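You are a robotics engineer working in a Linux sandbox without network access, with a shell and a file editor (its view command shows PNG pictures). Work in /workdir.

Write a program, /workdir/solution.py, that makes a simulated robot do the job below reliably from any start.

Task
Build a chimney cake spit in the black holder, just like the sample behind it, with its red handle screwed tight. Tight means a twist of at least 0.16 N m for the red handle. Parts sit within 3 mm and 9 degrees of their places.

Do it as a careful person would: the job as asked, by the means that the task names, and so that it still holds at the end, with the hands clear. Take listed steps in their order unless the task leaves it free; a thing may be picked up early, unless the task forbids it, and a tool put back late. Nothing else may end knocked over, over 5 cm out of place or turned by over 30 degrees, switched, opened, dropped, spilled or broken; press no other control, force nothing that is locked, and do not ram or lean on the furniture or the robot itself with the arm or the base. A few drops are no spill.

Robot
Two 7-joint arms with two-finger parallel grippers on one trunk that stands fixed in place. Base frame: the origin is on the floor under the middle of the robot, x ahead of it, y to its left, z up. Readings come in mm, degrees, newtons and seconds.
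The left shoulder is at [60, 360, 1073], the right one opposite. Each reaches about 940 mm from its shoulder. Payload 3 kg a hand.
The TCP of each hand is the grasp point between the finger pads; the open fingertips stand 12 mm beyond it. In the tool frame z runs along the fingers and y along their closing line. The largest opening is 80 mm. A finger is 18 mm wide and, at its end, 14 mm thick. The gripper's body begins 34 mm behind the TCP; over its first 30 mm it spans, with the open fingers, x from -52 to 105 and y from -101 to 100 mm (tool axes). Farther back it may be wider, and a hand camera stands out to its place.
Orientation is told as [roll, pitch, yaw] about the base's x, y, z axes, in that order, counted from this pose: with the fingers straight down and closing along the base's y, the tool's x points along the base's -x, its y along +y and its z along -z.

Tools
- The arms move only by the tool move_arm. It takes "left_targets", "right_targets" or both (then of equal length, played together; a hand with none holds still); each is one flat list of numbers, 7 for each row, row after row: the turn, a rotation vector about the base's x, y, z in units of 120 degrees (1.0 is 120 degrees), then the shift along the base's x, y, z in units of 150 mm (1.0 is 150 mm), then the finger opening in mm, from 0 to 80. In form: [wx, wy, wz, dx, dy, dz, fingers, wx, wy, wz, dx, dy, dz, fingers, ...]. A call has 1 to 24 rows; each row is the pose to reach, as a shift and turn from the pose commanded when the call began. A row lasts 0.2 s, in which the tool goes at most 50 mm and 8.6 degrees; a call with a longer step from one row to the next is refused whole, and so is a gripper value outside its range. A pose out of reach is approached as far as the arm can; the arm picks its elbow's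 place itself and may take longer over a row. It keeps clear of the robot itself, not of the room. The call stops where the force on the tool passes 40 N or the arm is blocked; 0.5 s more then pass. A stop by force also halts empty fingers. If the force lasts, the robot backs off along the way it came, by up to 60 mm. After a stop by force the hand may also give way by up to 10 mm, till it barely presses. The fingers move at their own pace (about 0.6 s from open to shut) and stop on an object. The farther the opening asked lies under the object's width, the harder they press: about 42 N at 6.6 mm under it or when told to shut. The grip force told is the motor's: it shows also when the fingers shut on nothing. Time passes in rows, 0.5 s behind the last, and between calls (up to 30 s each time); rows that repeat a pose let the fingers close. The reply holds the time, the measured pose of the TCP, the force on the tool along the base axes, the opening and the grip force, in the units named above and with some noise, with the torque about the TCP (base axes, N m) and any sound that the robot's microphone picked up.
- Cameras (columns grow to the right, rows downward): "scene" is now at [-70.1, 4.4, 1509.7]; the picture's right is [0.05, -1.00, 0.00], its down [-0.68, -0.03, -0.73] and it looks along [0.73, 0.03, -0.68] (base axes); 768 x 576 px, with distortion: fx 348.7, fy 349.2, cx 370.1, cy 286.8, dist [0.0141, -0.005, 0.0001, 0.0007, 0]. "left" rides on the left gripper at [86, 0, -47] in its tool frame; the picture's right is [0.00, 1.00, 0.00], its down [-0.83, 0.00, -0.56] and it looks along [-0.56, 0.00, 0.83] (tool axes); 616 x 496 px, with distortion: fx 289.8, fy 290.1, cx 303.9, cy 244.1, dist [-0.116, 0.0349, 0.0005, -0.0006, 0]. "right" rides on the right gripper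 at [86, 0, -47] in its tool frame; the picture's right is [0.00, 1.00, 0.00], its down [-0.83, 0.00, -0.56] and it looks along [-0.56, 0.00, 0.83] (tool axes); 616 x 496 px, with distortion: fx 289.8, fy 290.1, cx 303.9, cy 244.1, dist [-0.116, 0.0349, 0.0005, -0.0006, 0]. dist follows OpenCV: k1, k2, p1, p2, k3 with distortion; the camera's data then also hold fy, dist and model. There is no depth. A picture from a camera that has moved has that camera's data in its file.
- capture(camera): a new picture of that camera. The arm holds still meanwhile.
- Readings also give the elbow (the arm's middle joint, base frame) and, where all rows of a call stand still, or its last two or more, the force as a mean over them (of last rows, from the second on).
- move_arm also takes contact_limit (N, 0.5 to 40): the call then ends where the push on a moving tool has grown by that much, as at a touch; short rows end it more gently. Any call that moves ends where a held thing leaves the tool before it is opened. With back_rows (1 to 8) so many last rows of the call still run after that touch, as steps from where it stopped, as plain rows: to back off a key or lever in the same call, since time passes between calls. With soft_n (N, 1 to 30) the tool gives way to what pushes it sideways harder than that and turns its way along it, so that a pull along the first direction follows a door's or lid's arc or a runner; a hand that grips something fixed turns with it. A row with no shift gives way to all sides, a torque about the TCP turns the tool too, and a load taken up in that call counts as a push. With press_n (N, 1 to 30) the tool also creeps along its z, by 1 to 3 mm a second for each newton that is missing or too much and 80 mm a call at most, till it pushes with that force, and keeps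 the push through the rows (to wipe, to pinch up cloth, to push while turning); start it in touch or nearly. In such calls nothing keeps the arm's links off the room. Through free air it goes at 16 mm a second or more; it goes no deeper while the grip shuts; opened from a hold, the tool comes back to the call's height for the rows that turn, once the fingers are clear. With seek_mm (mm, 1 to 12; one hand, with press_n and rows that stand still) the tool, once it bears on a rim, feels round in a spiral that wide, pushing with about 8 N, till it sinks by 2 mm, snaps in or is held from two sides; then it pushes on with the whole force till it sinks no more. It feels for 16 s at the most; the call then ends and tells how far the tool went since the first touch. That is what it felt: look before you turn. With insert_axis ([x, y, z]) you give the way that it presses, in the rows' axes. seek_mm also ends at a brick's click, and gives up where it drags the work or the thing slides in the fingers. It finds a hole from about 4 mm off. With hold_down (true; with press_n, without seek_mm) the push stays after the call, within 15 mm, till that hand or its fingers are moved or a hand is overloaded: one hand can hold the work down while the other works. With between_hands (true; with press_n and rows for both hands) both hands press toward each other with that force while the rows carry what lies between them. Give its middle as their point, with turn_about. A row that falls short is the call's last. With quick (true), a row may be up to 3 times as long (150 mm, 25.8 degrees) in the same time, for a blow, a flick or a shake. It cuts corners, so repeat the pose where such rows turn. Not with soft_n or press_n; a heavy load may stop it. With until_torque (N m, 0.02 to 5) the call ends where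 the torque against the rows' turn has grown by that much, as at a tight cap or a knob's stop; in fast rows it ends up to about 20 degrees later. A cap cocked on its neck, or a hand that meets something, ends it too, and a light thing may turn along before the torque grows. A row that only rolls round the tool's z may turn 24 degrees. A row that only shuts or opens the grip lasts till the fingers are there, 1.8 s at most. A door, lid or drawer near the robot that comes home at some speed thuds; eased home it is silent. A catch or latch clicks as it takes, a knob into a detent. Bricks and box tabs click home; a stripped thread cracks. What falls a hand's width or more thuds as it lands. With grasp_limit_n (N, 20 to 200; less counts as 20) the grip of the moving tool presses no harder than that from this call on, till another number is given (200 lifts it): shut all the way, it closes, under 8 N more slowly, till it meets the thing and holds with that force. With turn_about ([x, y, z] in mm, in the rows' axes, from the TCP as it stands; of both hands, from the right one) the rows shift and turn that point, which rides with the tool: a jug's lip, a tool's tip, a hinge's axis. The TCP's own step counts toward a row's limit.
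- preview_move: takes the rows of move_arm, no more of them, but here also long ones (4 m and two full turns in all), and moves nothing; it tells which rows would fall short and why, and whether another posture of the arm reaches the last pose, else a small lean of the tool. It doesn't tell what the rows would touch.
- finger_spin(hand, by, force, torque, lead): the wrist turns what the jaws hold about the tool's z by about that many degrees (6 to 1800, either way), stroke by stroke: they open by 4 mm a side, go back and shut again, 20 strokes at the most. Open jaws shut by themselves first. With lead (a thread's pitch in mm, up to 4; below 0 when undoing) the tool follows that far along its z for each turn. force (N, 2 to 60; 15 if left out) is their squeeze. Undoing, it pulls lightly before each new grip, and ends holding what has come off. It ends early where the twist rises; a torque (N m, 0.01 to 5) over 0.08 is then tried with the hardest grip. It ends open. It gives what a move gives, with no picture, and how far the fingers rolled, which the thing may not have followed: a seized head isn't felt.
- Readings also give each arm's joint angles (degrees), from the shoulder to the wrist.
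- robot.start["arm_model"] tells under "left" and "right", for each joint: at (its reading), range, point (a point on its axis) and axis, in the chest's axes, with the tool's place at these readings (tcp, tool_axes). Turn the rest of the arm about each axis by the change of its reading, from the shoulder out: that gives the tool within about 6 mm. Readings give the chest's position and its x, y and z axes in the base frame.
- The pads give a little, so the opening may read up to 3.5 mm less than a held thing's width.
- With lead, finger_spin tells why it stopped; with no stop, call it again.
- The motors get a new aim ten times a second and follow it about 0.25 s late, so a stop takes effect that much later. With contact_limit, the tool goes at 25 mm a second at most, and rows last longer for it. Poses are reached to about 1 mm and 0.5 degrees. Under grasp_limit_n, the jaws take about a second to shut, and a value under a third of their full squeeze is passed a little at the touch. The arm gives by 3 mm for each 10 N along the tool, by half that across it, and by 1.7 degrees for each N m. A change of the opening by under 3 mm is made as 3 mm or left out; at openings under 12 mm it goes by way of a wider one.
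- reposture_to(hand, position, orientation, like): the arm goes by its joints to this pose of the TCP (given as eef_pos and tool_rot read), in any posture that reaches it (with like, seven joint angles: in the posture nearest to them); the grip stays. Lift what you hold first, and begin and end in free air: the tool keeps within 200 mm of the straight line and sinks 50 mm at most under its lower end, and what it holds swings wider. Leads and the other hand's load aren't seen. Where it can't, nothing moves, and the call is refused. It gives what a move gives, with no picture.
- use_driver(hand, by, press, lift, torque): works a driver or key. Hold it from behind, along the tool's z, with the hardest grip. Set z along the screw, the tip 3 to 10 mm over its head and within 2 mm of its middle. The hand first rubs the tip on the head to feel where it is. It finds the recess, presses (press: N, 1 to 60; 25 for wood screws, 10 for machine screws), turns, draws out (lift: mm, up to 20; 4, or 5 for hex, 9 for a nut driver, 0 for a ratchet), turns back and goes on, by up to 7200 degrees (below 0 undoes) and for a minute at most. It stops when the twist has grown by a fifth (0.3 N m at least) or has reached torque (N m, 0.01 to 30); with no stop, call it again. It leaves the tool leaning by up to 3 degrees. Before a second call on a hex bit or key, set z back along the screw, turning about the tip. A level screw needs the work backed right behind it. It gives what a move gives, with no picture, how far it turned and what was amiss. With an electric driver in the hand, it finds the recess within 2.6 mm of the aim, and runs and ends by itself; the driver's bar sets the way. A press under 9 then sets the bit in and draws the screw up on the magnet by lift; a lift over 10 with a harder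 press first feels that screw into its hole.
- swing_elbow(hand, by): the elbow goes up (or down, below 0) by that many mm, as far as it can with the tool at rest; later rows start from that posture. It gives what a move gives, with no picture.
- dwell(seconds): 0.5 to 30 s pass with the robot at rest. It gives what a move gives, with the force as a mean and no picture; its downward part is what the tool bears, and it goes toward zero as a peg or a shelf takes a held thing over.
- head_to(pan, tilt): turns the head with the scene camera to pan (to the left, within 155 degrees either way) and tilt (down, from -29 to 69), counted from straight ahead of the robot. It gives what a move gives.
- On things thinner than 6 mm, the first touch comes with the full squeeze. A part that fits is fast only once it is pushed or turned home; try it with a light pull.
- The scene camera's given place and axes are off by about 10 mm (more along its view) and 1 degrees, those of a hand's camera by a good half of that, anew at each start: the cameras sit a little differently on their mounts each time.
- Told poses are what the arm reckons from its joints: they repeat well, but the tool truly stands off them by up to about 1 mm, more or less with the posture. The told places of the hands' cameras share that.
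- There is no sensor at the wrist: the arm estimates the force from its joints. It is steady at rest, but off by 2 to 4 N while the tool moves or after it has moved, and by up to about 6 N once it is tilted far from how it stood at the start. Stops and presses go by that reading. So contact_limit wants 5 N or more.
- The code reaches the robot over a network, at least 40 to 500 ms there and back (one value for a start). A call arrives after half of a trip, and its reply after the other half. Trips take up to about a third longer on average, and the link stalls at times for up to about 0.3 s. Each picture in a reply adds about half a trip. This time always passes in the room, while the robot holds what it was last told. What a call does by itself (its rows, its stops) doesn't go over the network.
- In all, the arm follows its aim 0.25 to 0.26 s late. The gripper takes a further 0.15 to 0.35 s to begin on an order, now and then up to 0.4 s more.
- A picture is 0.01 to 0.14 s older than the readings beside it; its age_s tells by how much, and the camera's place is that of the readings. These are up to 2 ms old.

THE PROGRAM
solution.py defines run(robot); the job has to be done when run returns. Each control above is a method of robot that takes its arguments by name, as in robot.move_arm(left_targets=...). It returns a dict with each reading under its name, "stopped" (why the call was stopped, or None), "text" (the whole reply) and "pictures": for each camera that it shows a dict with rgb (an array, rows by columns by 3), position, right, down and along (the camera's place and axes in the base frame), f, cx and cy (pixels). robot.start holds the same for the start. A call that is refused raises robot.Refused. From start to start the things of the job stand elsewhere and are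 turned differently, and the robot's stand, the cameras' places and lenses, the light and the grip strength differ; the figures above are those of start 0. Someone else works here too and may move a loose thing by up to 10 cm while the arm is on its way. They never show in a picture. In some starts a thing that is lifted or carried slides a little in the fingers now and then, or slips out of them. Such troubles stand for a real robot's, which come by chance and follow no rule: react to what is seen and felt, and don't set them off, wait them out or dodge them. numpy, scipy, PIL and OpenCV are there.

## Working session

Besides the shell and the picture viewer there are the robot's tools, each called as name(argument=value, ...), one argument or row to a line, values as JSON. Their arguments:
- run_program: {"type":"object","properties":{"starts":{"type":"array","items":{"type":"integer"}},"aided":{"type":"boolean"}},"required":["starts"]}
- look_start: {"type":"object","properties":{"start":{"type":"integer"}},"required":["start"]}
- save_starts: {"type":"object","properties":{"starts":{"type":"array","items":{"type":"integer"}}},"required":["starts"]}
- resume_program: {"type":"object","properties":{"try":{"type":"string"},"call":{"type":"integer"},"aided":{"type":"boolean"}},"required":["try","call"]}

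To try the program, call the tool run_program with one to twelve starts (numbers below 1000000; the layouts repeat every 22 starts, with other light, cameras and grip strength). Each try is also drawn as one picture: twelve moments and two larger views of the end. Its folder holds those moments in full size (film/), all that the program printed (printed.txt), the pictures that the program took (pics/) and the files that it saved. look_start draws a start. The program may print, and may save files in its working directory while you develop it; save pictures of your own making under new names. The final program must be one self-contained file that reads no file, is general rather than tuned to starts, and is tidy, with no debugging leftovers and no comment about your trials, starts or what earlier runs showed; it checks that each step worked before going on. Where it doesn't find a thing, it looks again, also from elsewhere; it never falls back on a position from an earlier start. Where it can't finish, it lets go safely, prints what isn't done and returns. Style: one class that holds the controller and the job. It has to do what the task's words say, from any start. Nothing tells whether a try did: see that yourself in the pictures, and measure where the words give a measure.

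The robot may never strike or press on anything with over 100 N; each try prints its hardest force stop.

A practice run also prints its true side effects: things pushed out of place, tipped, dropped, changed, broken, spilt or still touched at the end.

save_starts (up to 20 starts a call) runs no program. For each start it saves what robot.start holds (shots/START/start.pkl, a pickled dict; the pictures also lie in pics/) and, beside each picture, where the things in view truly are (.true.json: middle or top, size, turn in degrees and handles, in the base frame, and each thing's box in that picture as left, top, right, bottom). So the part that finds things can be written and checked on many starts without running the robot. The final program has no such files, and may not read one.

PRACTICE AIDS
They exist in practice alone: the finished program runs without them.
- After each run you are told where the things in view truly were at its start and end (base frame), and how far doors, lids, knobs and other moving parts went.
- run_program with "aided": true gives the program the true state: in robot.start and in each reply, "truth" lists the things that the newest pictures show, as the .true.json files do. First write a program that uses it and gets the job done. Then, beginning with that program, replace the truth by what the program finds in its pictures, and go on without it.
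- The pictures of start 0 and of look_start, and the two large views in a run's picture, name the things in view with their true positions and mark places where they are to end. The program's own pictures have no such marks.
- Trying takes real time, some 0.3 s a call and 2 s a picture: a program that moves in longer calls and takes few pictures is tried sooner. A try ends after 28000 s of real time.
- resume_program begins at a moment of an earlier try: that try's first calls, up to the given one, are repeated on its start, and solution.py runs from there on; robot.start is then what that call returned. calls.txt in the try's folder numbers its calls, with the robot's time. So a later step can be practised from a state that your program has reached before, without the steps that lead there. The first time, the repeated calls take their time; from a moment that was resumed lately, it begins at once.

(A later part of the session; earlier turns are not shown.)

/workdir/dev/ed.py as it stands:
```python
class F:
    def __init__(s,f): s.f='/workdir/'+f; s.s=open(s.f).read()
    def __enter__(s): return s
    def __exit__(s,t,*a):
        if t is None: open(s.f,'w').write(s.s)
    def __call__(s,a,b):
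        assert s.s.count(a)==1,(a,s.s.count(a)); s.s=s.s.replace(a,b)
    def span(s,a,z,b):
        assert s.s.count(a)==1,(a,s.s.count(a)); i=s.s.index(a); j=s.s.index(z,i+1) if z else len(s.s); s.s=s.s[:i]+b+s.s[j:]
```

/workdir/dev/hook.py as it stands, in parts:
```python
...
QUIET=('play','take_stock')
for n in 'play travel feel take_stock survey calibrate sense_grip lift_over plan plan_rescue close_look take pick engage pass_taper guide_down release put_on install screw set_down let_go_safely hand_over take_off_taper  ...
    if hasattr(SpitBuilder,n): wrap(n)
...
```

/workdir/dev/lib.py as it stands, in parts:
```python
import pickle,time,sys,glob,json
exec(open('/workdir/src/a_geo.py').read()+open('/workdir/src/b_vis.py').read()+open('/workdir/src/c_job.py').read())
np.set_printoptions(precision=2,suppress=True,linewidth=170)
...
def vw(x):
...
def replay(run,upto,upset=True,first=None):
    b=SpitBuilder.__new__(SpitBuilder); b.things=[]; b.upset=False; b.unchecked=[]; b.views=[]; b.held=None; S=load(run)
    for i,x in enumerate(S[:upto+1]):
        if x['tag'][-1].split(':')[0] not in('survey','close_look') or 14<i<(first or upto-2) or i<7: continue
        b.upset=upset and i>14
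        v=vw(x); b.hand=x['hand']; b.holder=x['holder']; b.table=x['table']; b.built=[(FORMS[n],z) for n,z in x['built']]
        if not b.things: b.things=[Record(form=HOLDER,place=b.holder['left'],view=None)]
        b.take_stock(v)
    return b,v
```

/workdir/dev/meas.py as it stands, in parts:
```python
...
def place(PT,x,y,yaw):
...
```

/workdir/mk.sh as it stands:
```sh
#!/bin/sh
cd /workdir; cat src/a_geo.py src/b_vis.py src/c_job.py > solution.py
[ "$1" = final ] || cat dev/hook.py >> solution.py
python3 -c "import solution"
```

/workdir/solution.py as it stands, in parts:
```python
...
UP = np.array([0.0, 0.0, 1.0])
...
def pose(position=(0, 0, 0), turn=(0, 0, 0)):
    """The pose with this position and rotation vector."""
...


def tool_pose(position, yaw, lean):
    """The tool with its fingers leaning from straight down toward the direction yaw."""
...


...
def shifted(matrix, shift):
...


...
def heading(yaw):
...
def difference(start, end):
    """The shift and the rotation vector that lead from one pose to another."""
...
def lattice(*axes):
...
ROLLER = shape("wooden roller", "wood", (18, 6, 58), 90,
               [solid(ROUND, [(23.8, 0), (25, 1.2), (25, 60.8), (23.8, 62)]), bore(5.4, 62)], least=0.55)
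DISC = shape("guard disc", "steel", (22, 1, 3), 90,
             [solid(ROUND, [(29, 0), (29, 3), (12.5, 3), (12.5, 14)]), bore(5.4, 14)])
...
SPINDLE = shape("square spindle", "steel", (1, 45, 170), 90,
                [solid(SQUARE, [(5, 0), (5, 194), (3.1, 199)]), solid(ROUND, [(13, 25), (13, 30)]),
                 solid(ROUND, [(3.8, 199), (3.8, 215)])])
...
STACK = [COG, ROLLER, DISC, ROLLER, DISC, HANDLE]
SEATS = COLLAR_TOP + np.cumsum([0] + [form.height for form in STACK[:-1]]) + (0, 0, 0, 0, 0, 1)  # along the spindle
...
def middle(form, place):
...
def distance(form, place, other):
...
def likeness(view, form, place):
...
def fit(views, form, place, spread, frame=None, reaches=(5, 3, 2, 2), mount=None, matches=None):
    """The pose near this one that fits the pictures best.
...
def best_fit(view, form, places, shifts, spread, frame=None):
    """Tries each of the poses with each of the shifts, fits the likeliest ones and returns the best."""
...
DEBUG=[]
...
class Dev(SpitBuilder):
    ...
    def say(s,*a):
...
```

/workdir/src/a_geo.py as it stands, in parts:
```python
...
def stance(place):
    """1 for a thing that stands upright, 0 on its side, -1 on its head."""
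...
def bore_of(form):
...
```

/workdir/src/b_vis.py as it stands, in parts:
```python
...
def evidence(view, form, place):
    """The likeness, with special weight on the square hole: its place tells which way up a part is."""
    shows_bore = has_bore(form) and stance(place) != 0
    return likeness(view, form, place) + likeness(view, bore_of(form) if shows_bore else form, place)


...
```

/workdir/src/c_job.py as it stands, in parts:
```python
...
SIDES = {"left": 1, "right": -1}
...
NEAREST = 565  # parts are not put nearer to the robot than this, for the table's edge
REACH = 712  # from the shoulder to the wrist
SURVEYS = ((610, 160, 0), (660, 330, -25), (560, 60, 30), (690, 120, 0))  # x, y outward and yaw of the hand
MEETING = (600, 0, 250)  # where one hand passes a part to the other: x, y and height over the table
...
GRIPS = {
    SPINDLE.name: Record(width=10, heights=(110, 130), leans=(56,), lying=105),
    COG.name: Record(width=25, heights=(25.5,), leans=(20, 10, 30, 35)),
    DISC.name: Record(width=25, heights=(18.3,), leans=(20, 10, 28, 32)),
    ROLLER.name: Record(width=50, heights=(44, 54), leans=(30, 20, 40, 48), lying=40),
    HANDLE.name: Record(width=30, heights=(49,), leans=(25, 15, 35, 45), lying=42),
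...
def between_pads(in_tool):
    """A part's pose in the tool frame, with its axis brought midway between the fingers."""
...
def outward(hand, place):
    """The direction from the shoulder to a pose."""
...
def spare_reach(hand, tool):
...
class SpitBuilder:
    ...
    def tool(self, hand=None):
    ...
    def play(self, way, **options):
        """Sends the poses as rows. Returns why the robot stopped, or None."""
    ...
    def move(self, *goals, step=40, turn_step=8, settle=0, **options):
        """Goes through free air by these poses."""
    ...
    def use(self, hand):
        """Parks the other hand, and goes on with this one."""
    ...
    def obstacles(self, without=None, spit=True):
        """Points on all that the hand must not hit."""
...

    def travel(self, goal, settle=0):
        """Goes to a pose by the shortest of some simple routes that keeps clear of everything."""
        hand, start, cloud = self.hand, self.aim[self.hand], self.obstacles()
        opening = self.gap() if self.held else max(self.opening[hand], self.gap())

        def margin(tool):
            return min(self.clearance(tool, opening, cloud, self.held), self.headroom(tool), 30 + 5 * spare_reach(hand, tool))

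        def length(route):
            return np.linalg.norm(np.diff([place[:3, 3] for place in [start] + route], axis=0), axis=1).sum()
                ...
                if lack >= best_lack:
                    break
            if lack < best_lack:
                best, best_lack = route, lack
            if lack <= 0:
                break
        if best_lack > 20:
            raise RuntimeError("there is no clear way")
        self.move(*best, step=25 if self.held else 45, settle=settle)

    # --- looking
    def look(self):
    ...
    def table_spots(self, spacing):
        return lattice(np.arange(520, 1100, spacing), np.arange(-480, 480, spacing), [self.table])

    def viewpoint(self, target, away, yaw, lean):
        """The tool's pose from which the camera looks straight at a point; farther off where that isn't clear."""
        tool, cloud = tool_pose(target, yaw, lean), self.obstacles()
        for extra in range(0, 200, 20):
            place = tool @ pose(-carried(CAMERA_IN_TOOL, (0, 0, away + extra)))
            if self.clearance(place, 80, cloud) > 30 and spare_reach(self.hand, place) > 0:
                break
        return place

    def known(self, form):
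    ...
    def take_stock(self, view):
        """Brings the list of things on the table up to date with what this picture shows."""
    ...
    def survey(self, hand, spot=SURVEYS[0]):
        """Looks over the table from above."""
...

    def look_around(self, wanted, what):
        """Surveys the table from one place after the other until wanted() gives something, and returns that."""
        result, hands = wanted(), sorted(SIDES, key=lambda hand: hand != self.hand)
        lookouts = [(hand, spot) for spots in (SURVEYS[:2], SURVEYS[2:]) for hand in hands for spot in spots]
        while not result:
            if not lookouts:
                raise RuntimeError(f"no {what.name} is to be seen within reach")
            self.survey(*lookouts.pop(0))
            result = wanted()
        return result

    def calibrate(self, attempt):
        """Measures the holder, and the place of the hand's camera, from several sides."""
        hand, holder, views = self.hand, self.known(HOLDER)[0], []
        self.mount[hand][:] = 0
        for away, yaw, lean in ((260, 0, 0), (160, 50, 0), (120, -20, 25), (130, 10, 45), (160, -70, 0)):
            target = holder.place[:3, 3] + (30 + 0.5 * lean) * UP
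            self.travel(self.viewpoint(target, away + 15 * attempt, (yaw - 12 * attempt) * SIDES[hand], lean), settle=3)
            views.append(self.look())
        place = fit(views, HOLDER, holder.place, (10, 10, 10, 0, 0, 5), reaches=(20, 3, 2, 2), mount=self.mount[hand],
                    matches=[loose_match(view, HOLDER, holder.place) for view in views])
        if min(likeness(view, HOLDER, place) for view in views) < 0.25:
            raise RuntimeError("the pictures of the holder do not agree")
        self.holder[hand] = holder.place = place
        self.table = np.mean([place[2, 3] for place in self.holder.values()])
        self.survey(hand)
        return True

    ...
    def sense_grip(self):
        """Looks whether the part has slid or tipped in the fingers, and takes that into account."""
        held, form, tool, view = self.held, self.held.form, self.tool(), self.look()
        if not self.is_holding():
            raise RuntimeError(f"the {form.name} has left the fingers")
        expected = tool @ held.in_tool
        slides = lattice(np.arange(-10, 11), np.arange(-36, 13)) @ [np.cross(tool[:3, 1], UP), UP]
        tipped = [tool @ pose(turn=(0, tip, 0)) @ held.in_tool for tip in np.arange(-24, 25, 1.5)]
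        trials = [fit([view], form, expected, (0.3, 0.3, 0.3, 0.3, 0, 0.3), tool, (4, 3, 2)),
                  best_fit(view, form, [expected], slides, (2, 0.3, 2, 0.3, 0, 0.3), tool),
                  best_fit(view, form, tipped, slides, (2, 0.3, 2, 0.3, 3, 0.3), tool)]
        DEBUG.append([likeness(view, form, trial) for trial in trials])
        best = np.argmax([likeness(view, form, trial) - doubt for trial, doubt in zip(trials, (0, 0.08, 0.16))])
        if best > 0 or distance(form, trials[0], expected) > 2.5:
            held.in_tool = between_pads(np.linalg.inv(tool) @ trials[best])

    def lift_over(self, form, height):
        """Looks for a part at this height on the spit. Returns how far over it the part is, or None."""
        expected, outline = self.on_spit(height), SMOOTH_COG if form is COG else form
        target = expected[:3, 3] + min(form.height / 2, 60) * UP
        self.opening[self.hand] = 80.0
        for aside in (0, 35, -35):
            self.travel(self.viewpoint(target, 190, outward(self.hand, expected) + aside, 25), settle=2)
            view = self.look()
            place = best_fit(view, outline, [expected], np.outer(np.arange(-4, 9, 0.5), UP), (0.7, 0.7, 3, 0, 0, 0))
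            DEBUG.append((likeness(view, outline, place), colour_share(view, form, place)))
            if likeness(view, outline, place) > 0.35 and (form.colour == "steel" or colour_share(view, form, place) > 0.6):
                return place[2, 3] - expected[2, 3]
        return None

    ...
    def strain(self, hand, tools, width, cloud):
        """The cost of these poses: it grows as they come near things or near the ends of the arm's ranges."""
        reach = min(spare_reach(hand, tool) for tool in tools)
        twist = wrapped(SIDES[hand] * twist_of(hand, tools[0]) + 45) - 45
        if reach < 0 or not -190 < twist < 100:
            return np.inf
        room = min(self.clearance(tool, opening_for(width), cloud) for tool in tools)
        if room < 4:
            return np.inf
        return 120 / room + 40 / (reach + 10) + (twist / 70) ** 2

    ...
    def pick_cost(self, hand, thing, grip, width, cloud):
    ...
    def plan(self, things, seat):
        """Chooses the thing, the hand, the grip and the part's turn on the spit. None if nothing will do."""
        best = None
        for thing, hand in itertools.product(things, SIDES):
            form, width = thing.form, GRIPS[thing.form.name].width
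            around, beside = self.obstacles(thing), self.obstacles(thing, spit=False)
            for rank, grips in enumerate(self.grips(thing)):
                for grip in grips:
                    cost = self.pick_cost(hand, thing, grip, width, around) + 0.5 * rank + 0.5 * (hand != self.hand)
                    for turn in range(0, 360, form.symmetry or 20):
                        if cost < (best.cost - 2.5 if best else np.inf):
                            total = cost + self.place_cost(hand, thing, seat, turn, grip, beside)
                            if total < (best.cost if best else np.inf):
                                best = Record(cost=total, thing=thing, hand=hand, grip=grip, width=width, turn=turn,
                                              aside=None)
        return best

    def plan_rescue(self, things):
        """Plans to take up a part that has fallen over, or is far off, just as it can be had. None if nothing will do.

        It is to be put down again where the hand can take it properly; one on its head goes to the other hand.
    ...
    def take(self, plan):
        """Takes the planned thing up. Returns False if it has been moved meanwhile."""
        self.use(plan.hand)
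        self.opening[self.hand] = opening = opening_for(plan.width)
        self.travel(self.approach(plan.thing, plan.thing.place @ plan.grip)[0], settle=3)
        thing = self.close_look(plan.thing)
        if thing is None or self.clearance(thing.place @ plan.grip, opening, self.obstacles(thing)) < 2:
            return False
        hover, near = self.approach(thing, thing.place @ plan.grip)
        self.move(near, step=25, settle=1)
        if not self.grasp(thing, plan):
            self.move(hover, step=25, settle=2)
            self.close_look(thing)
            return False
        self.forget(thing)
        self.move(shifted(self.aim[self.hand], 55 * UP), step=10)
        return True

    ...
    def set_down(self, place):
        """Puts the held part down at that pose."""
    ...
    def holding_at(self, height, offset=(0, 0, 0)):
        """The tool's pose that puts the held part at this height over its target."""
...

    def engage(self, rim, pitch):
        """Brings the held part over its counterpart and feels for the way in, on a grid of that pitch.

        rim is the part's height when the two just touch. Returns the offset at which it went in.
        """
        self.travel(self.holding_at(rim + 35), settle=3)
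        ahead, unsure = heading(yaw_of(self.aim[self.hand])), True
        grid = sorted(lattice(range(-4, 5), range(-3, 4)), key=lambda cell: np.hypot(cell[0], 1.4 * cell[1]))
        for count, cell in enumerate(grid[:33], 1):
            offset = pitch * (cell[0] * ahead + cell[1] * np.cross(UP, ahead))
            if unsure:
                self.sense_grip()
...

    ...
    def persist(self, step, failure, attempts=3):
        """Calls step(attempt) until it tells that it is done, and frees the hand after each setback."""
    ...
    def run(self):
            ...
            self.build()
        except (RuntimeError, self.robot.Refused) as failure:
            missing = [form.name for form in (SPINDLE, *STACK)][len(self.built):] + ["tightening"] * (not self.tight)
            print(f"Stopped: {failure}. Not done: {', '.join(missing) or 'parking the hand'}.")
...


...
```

View /workdir/dev/a.png

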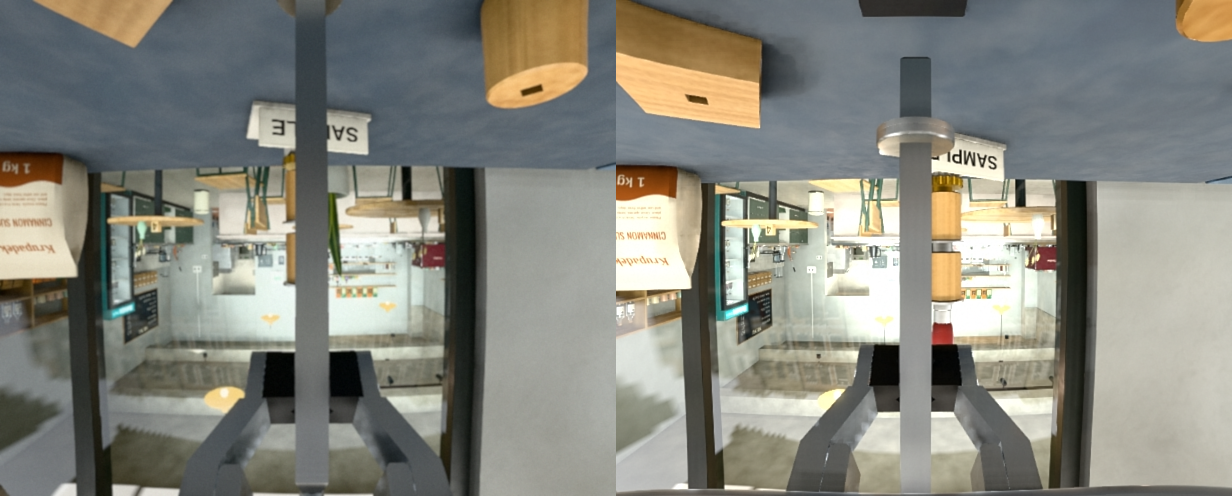

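```bash
cd /workdir && python3 - <<'E'
exec(open('dev/ed.py').read())
with F('src/c_job.py') as f:
    f('''    def travel(self, goal, settle=0):
        """Goes to a pose by the shortest of some simple routes that keeps clear of everything."""''','''    def route(self, goal):
        """The corners of the shortest of some simple routes to a pose that keeps clear of everything."""''')
    f('''        self.move(*best, step=25 if self.held else 45, settle=settle)
''','''        return best

    def travel(self, goal, settle=0):
        self.move(*self.route(goal), step=25 if self.held else 45, settle=settle)
''')
    f.span('''        slides = lattice(np.arange(-10, 11)''','    def lift_over','''        slides = lattice(range(-10, 11), range(-100 if form is SPINDLE else -36, 13))
        slides = slides @ [np.cross(tool[:3, 1], expected[:3, 2]), expected[:3, 2]]
        tipped = [tool @ pose(turn=(0, tip, 0)) @ held.in_tool for tip in np.arange(-24, 25, 1.5)]
        trials = [fit([view], form, expected, (0.3, 0.3, 0.3, 0.3, 0, 0.3), tool, (4, 3, 2)),
                  best_fit(view, form, [expected], slides, (2, 0.3, 2, 0.3, 0, 0.3), tool),
                  best_fit(view, form, tipped, slides, (2, 0.3, 2, 0.3, 3, 0.3), tool)]
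        scores = np.array([likeness(view, form, trial) for trial in trials])
        DEBUG.append(list(scores))
        if np.argmax(scores - (0, 0.08, 0.16)) or distance(form, trials[0], expected) > 2.5:
            held.in_tool = between_pads(np.linalg.inv(tool) @ trials[np.argmax(scores - (0, 0, 0.02))])
            sunk = max(expected[2, 3] - (tool @ held.in_tool)[2, 3], 0)
            self.move(shifted(self.aim[self.hand], sunk * UP), step=10)

''')
    f('''"""Looks whether the part has slid or tipped in the fingers, and takes that into account."""''','''"""Looks whether the part has slid or tipped in the fingers; if so, notes how, and lifts it back up."""''')
    f('''    def engage(self, rim, pitch):''','''    def carry(self, height):
        """Takes the held part to that height over its target.

        The spindle can slide far down without leaving the fingers, so it is watched on the way.
        """
        for _ in range(12 if self.held.form is SPINDLE else 0):
            self.sense_grip()
            way = self.way([self.aim[self.hand], *self.route(self.holding_at(height))], 45, 24)
            if len(way) < 2:
                break
            self.move(way[0], step=25, settle=2)
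        self.travel(self.holding_at(height), settle=3)

    def engage(self, rim, pitch):''')
    f('''        self.travel(self.holding_at(rim + 35), settle=3)
''','''        self.carry(rim + 35)
''')
    f('''        self.move(shifted(self.aim[self.hand], 55 * UP), step=10)
''','''        self.move(shifted(self.aim[self.hand], 55 * UP), step=10, settle=1)
''')
E
./mk.sh && cat >> solution.py <<'E'

_build=Dev.build
def build(s):
    s.use('right'); s.persist(s.find_holder,'x')
    for hand in ('right','left'):
        s.use(hand); s.persist(s.calibrate,'x')
    out=[]
    for sp in (0,-3,-5,-6.5):
        t=tool_pose((800,450,s.table+40),6,33)
        while spare_reach('left',t)>sp: t=shifted(t,(0.3,0,0))
        if sp==0: s.travel(t)
        s.play([t]*4); out.append((sp,difference(t,s.tool())[0].round(1),s.reading['left_joint angles'][3]))
    s.say('!! reach',*out)
    s.move(shifted(t,(-100,0,100)),settle=3); s.say('!! back',difference(s.aim['left'],s.tool())[0])
    th=max(s.known(DISC),key=lambda t:t.place[1,3])
    def far(th,g,place):
        if not s.take(Record(thing=th,hand='left',grip=g,width=GRIPS[th.form.name].width,turn=0,aside=1)): return s.say('!! no take')
        while spare_reach('left',place@g)>4: place=shifted(place,(0.5,0,0))
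        s.set_down(place); s.say('!! far',middle(th.form,place))
    y=min(range(0,360,10),key=lambda y:s.pick_cost('left',th,tool_pose(18.3*UP,y,32),25,s.obstacles(th)))
    far(th,tool_pose(18.3*UP-9*heading(y),y,32),pose((800,440,s.table),(5-y)*UP))
    th=max(s.known(ROLLER),key=lambda t:t.place[1,3])
    y=min(range(0,360,10),key=lambda y:s.pick_cost('left',th,tool_pose(58*UP,y,50),50,s.obstacles(th)))
    far(th,tool_pose(58*UP,y,50),pose((800,320,s.table+25),(0,0,-3))@pose(turn=(0,0,180))@pose(turn=(0,90,0))@pose(-31*UP,-y*UP))
    s.upset=True; s.survey('left')
    for form, seat in [(SPINDLE, 0), *zip(STACK, SEATS)][:6]:
        s.persist(partial(s.install, form, seat), "x", 9)
Dev.build=build
E
python3 -c "import solution"
```

```text
(no output)
```

run_program(
  starts=[40,29,38],
  aided=true,
)

```text
start 40: the program ran to its end; ended at 534 s after 246 calls; force stops 0; side effects: none; picture: runs/030_start40/film.png
truly, at the start (base frame, mm): square spindle middle [863.0, -152.0, 852.0], turned -119.0 degrees; brass cog middle [651.0, 141.0, 749.0], turned -92.0 degrees; wooden roller middle [742.0, 102.0, 771.0], turned -68.0 degrees; guard disc middle [665.0, -125.0, 747.0], turned -26.0 degrees; wooden roller middle [861.0, 311.0, 771.0], turned -130.0 degrees; guard disc middle [709.0, 294.0, 747.0], turned -82.0 degrees; red handle middle [716.0, -335.0, 777.0], turned -70.0 degrees
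truly, at the end (base frame, mm): square spindle middle [770.0, 0.0, 856.0], turned -93.0 degrees; brass cog middle [770.0, 0.0, 788.0], turned -91.0 degrees; wooden roller middle [770.0, 0.0, 828.0], turned -91.0 degrees; guard disc middle [770.0, 0.0, 866.0], turned -3.0 degrees; wooden roller middle [770.0, 0.0, 904.0], turned 84.0 degrees; guard disc middle [770.0, -1.0, 942.0], turned -90.0 degrees; red handle middle [716.0, -335.0, 777.0], turned -70.0 degrees; spindle block middle [863.0, -153.0, 755.0], turned -119.0 degrees; sample spit middle [1059.0, 33.0, 886.0], turned -118.0 degrees
79.4 reach (0, array([ 0.4, 0. , -0.3]), 42.2) (-3, array([-0.1, 0.2, -0.1]), 38.7) (-5, array([-0.4, 0. , 0.1]), 35.2) (-6.5, array([-0.8, 0.1, 0.3]), 32.7)
81.6 back [-0.4 0.4 -0.4]
103.4 far [933. 440. 746.]
128.5 far [964. 320. 764.]
274.3 take failed wooden roller [-72.8 -46.6 -1. ] yaw -2 tilt 0/0
376.9 fallen plan_rescue left cost 30.3 [939.2 332.9 764. ] y178 l42 turn 0
410.0 fallen plan left cost 6.2 [629. 379.7 764. ] y-2 l34 turn 0
411.6 take failed wooden roller [-1. 7. -1.] yaw 1 tilt 90/90
411.6 fallen plan left cost 12.8 [611.1 373.3 764. ] y178 l34 turn 0
clock 533.7 feels 39

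start 29: the program ran to its end; ended at 628 s after 278 calls; force stops 0; side effects: none; picture: runs/030_start29/film.png
truly, at the start (base frame, mm): square spindle middle [824.0, -181.0, 852.0], turned -109.0 degrees; brass cog middle [641.0, 60.0, 749.0], turned -85.0 degrees; wooden roller middle [776.0, 126.0, 771.0], turned -71.0 degrees; guard disc middle [654.0, -89.0, 747.0], turned -29.0 degrees; wooden roller middle [883.0, 257.0, 771.0], turned -93.0 degrees; guard disc middle [705.0, 243.0, 747.0], turned -131.0 degrees; red handle middle [730.0, -183.0, 777.0], turned -92.0 degrees; spindle block middle [824.0, -181.0, 755.0], turned -109.0 degrees
truly, at the end (base frame, mm): square spindle middle [770.0, 0.0, 856.0], turned -94.0 degrees; brass cog middle [771.0, 0.0, 788.0], turned -4.0 degrees; wooden roller middle [770.0, 0.0, 828.0], turned -95.0 degrees; guard disc middle [771.0, 0.0, 866.0], turned -4.0 degrees; wooden roller middle [771.0, 0.0, 904.0], turned 86.0 degrees; guard disc middle [770.0, 0.0, 942.0], turned 180.0 degrees; red handle middle [730.0, -183.0, 777.0], turned -92.0 degrees; sample spit middle [966.0, 116.0, 886.0], turned -120.0 degrees; spindle block middle [824.0, -181.0, 755.0], turned -109.0 degrees
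84.9 reach (0, array([0.2, 0.5, 0.6]), 42.7) (-3, array([0.1, 0.5, 0.2]), 39.2) (-5, array([-0.2, 0.6, 0.4]), 35.9) (-6.5, array([-0.8, 0.5, 0.3]), 33.7)
87.1 back [-0.3 0.8 0.4]
109.0 far [933. 440. 746.8]
135.3 far [964. 320. 764.8]
223.9 fallen plan_rescue left cost 8.2 [639.5 60.7 757.8] y-30 l32 turn 0
231.3 take failed brass cog [-1.5 0.7 -0.2] yaw 1 tilt 180/0
374.1 heard: thud
374.1 ERROR the held thing left the tool in install:guard disc put_on>engage>travel
...
562.5 fallen plan_rescue left cost 11.2 [924. 436.1 757.8] y-3 l32 turn 0
569.1 take failed guard disc [-10. -5.9 -0.2] yaw -32 tilt 180/0
clock 627.6 feels 42

start 38: the program ran to its end; ended at 99 s after 48 calls; force stops 0; side effects: none; picture: runs/030_start38/film.png
truly, at the start (base frame, mm): square spindle middle [811.0, -175.0, 852.0], turned -62.0 degrees; brass cog middle [626.0, 87.0, 749.0], turned -36.0 degrees; wooden roller middle [777.0, 132.0, 771.0], turned -90.0 degrees; guard disc middle [690.0, -54.0, 747.0], turned -65.0 degrees; wooden roller middle [849.0, 170.0, 771.0], turned -103.0 degrees; guard disc middle [714.0, 227.0, 747.0], turned -81.0 degrees; red handle middle [826.0, -296.0, 777.0], turned -92.0 degrees
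truly, at the end (base frame, mm): square spindle middle [811.0, -175.0, 852.0], turned -62.0 degrees; brass cog middle [626.0, 87.0, 749.0], turned -36.0 degrees; wooden roller middle [777.0, 132.0, 771.0], turned -90.0 degrees; guard disc middle [690.0, -54.0, 747.0], turned -65.0 degrees; wooden roller middle [849.0, 170.0, 771.0], turned -103.0 degrees; guard disc middle [714.0, 227.0, 747.0], turned -83.0 degrees; red handle middle [826.0, -296.0, 777.0], turned -92.0 degrees
77.9 reach (0, array([-0.6, 0.7, -0. ]), 43.5) (-3, array([-0.8, 0.7, -0. ]), 40.4) (-5, array([-0.7, -0.3, 0.1]), 37.6) (-6.5, array([-0.7, 0. , -0. ]), 33.5)
80.1 back [-0.8 0.6 -0.2]
91.2 ERROR the held thing left the tool in take:rec
99.2 GAVE UP []
clock 99.2 feels 1
```

```bash
cd /workdir && (awk '$1>223 && $1<245' runs/030_start29/log.txt;  awk '$1>555 && $1<590' runs/030_start29/log.txt) | grep -v "travel\|take left\|close_look\|grasp left" | sed 's/the force on the tool changed by as much as was asked; the commanded pose now lies on the//' | cut -c1-200; grep "stock" runs/030_start29/log.txt | grep -o "[a-z]*\^[^]]*\]" | sort | uniq -c;  grep "slide" runs/030_start29/log.txt | head -7 | cut -c1-150
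```

```text
 223.9   pic 25 [ 22  35   5 104  -7  16   4]
 223.9    -> seat square spindle -0.45 0.49 1.0
 223.9   -> install True
 223.9 install right brass cog 30.00 0
 223.9  pick right brass cog 30.00
 223.9   plan right brass cog 30.00
 223.9   no plan
 223.9   plan_rescue right brass cog
 223.9   !! fallen plan_rescue left cost 8.2 [639.5  60.7 757.8] y-30 l32 turn 0
 223.9   take right rec
 231.3     pic 26 [ 22  26   7 131  11  -9 -14]
 231.3       stock hold[770   0] spit[969 115] bloc[ 825 -181] hand[ 732 -183] roll[775 127] roll_[964 349] cog[640  60] disc^[644 -69] disc^[917 423]
 231.3      -> moved None
 231.3   !! take failed brass cog  [-1.5  0.7 -0.2] yaw 1 tilt 180/0
 231.3   plan left brass cog 30.00
 231.3     -> right cost 13.1 [640.3  60.8 765.3] y-25 l20 turn 180
 242.1     pic 27 [ 30  38  12  95 -38  44  90]
 242.1       stock hold[770   0] spit[969 115] bloc[ 825 -181] hand[ 732 -183] roll[776 127] roll_[964 349] cog[640  60] disc[654 -89] disc^[917 423]
 242.1      -> bras at [640.2  60.6 739.8] err [-0.8  0.6 -0.2] yaw 0 tilt 0/0
 558.2  lift_over left wooden roller 124.00
 560.1   pic 49 [ 18  26   9 103  -8  26   5]
 560.1    -> seat wooden roller 0.44 0.70 1.0
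 560.1   -> install True
 560.1 install left guard disc 186.00 0
 560.1  pick left guard disc 186.00
 560.1   plan left guard disc 186.00
 560.1   no plan
 560.1   plan_rescue left guard disc
 560.1   no plan
 560.1   survey left left 610 160 0
 562.5    pic 50 [ 17   3   4 118  -4  51  23]
 562.5      stock hold[770   0] spit[969 115] bloc[ 824 -181] hand[ 731 -184] disc^[924 436]
 562.5   plan left guard disc 186.00
 562.5   no plan
 562.5   plan_rescue left guard disc
 562.5   !! fallen plan_rescue left cost 11.2 [924.  436.1 757.8] y-3 l32 turn 0
 569.1     pic 51 [-10  55   6  76   3  18 -13]
 569.1       stock hold[770   0] spit[969 115] bloc[ 824 -181] hand[ 731 -184] disc[933 442]
 569.1      -> moved None
 569.1   !! take failed guard disc  [-10.   -5.9  -0.2] yaw -32 tilt 180/0
 569.1   plan left guard disc 186.00
 569.1   no plan
 569.1   plan_rescue left guard disc
 569.1     -> left cost 14.2 [923.8 441.3 758.1] y4 l32 turn 0
 572.5     pic 52 [-5 55  0 76  3 17 -4]
 572.5       stock hold[770   0] spit[969 115] bloc[ 824 -181] hand[ 731 -184] disc[933 442]
 572.5      -> guar at [932.8 441.7 739.8] err [-1.2 -0.3 -0.2] yaw 0 tilt 0/0
 575.4     feel left [923.8 440.9 758.1] y5 l32
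 578.0       -> feel 0.00
 579.2      -> grasp True
 581.3     -> took guard disc 
 581.3   set_down left [820.  380.  739.8] y-26 l180
 583.5    feel left [810.9 379.3 758.2] y4 l32
 587.5      -> feel 0.00
      1 cog^[639  61]
      2 cog^[640  61]
      1 disc^[644 -69]
      2 disc^[916 423]
      6 disc^[917 423]
      2 disc^[924 435]
      1 disc^[924 436]
      4 disc^[955  61]
 173.3      -> 0.67 0.67 0.67 slide [0. 0. 0.] [-0. -0.  0.] squa at [ 823.8 -180.7  799.4] err [-0.2  0.4 -1.1] yaw 1 tilt 0/0 NOM  [-0.2  0.4 -1.1] 
 177.3      -> 0.66 0.66 0.66 slide [0. 0. 0.] [-0. -0.  0.] squa at [ 813.1 -145.1  801.6] err [-0.9  1.   0.1] yaw 0 tilt 0/0 NOM  [-0.9  1.   0.1] 
 181.7      -> 0.70 0.70 0.70 slide [0. 0. 0.] [-0. -0.  0.] squa at [ 802.2 -108.6  803. ] err [-0.8  0.4 -0.5] yaw 0 tilt 0/0 NOM  [-0.8  0.4 -0.5] 
 185.7      -> 0.70 0.70 0.70 slide [0. 0. 0.] [-0. -0.  0.] squa at [791.4 -72.4 805.2] err [-0.4  0.6 -0.3] yaw -0 tilt 0/0 NOM  [-0.4  0.6 -0.3] ya
 189.5      -> 0.71 0.72 0.72 slide [0. 0. 0.] [-0. -0.  0.] squa at [780.7 -36.9 806.3] err [-0.2  0.2 -0.2] yaw 1 tilt 0/0 NOM  [-0.2  0.2 -0.2] yaw
 193.0      -> 0.70 0.71 0.72 slide [0. 0. 0.] [-0. -0.  0.] squa at [770.3  -0.7 808.4] err [-0.6  0.4 -0.1] yaw 0 tilt 0/0 NOM  [-0.6  0.4 -0.1] yaw
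 257.8      -> 0.45 0.45 0.45 slide [0. 0. 0.] [0. 0. 0.] bras at [769.6   0.4 998.1] err [-0.3  0.4  0.1] yaw -0 tilt 0/0 NOM  [-0.3  0.4  0.1] yaw -
```

```bash
cd /workdir && cat dev/t8.py
```

```text
# replay take_stock on stored shots: python3 dev/t8.py [-u] runs...
exec(open('dev/lib.py').read())
import collections
P=collections.defaultdict(list);N=collections.defaultdict(list);T=[];E=collections.defaultdict(list)
for run in [a for a in sys.argv[1:] if a[0]!='-']:
    b=SpitBuilder.__new__(SpitBuilder); b.things=[]; b.views=[]; b.unchecked=[]; b.upset='-u' in sys.argv
    for i,x in enumerate(load(run)):
        tag=x['tag'][-1].split(':')
        if tag[0] not in('survey','close_look') or (b.upset and i<13): continue
        v=vw(x); eye=camera_pose(v)[:3,3]; b.hand=x['hand']; b.holder=x['holder']; b.table=x['table']; b.built=[(FORMS[n],z) for n,z in x['built']]
        DEBUG.clear(); t=time.time(); b.take_stock(v); T.append(time.time()-t)
        for f in (COG,DISC,ROLLER,HANDLE,SPINDLE):
            D=[d[1] for d in DEBUG if d[0]==f.name]
            tr=[t for t in x['truth'] if t['name']==f.name and t['foot_top_z'][0]<747 and t['tilt']<10]
            if f is SPINDLE: D=[[]]+D; tr=[]
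            if not D: continue
            for t in tr:
                p=pose([*t['centre'][:2],740],t['yaw']*UP)
                if np.linalg.norm(p[:3,3]-eye)>2.15*(eye[2]-740): continue
                if in_sight(v,f,p)>.93: P[f.name].append((max([a for a,c in D[0] if np.linalg.norm(c-p[:2,3])<8]+[0]),run,i))
                for r in b.known(f):
                    if tag[-1]==f.name and distance(f,r.place,p)<12 and np.linalg.norm(p[:3,3]-eye)<230:
                        r=exact_pose(v,f,r.place); E[f.name].append((distance(f,r,p),abs(wrapped(bearing(r[:,0])-t['yaw'],90))*(f.symmetry>0),1-stance(r)))
            for k,F in enumerate(D):
              for a,c in F:
                if k or all(np.linalg.norm(c-t['centre'][:2])>8 for t in tr): N[f.name].append((a,run,i,('F' if k else '')+str(c.astype(int))))
fm=lambda L:' '.join('%.2f(%s#%d%s)'%(l[0],l[1].replace('_start','s'),l[2],l[3] if len(l)>3 else '') for l in L)
print('t',np.mean(T),np.max(T))
for k in {*P,*N}: print(k,len(P[k]),'med %.2f'%np.median([p[0] for p in P[k]] or [0]),'maxerr',np.max(E[k] or [[0,0]],0),'\n  POS',fm(sorted(P[k])[:5]),'\n  NEG',fm(sorted(N[k],key=lambda n:-n[0])[:4]))
```

```bash
cd /workdir && python3 - <<'E'
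exec(open('dev/ed.py').read())
with F('src/c_job.py') as f:
    f('REACH = 712','REACH = 718')
    f('40 / (reach + 10)','40 / (reach + 4)')
    f('30 + 5 * spare_reach(hand, tool))','15 + 5 * spare_reach(hand, tool))')
    f('spare_reach(self.hand, place) > 0:','spare_reach(self.hand, place) > 6:')
    f('''SURVEYS = ((610, 160, 0), (660, 330, -25), (560, 60, 30), (690, 120, 0))  # x, y outward and yaw of the hand''',
      '''SURVEYS = ((610, 160, 0), (660, 330, -25), (560, 60, 30), (690, 120, 0), (690, 510, 0))  # x, y outward and yaw''')
    f('''        return lattice(np.arange(520, 1100, spacing), np.arange(-480, 480, spacing), [self.table])''',
      '''        side = max(480, abs(self.aim[self.hand][1, 3]) + 150)
        return lattice(np.arange(520, 1100, spacing), np.arange(-side, side, spacing), [self.table])''')
    f.span('    def look_around(self','    def calibrate','''    def inspect(self, thing):
        """Looks at a thing from nearer by."""
        self.use("left" if thing.place[1, 3] > 0 else "right")
        self.opening[self.hand] = 80.0
        target = middle(thing.form, thing.place)
        self.travel(self.viewpoint(target, 180 + thing.form.height / 2, outward(self.hand, thing.place), 10), settle=2)
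        self.take_stock(self.look())

    def look_around(self, wanted, form):
        """Looks for such things from one place after the other until wanted() gives something, and returns that."""
        result, hands = wanted(), sorted(SIDES, key=lambda hand: hand != self.hand)
        looks = [partial(self.survey, hand, spot) for spots in (SURVEYS[:2], SURVEYS[2:]) for hand in hands for spot in spots]
        inspected = []
        while not result:
            new = [thing for thing in self.known(form) if all(distance(form, thing.place, place) > 30 for place in inspected)]
            if new and len(inspected) < 4:
                inspected.append(new[0].place)
                self.inspect(new[0])
            elif looks:
                looks.pop(0)()
            else:
                raise RuntimeError(f"no {form.name} is to be seen within reach")
            result = wanted()
        return result

''')
    f('''        except (RuntimeError, self.robot.Refused) as failure:
            missing''','''        except Exception as failure:
            missing''')
with F('src/b_vis.py') as f:
    f('''    return likeness(view, form, place) + likeness(view, bore_of(form) if shows_bore else form, place)''',
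      '''    return likeness(view, form, place) + likeness(view, bore_of(form) if shows_bore else form, place) - 0.08 * (stance(place) < 0)''')
with F('dev/lib.py') as f:
    f("v=vw(x); b.hand=x['hand'];","v=vw(x); b.hand=x['hand']; b.aim={b.hand:x['tool']};")
with F('dev/t8.py') as f:
    f("b.hand=x['hand'];","b.hand=x['hand']; b.aim={b.hand:x['tool']};")
with F('dev/hook.py') as f:
    f("'play travel","'inspect play travel")
E
./mk.sh
```

```text
(no output)
```

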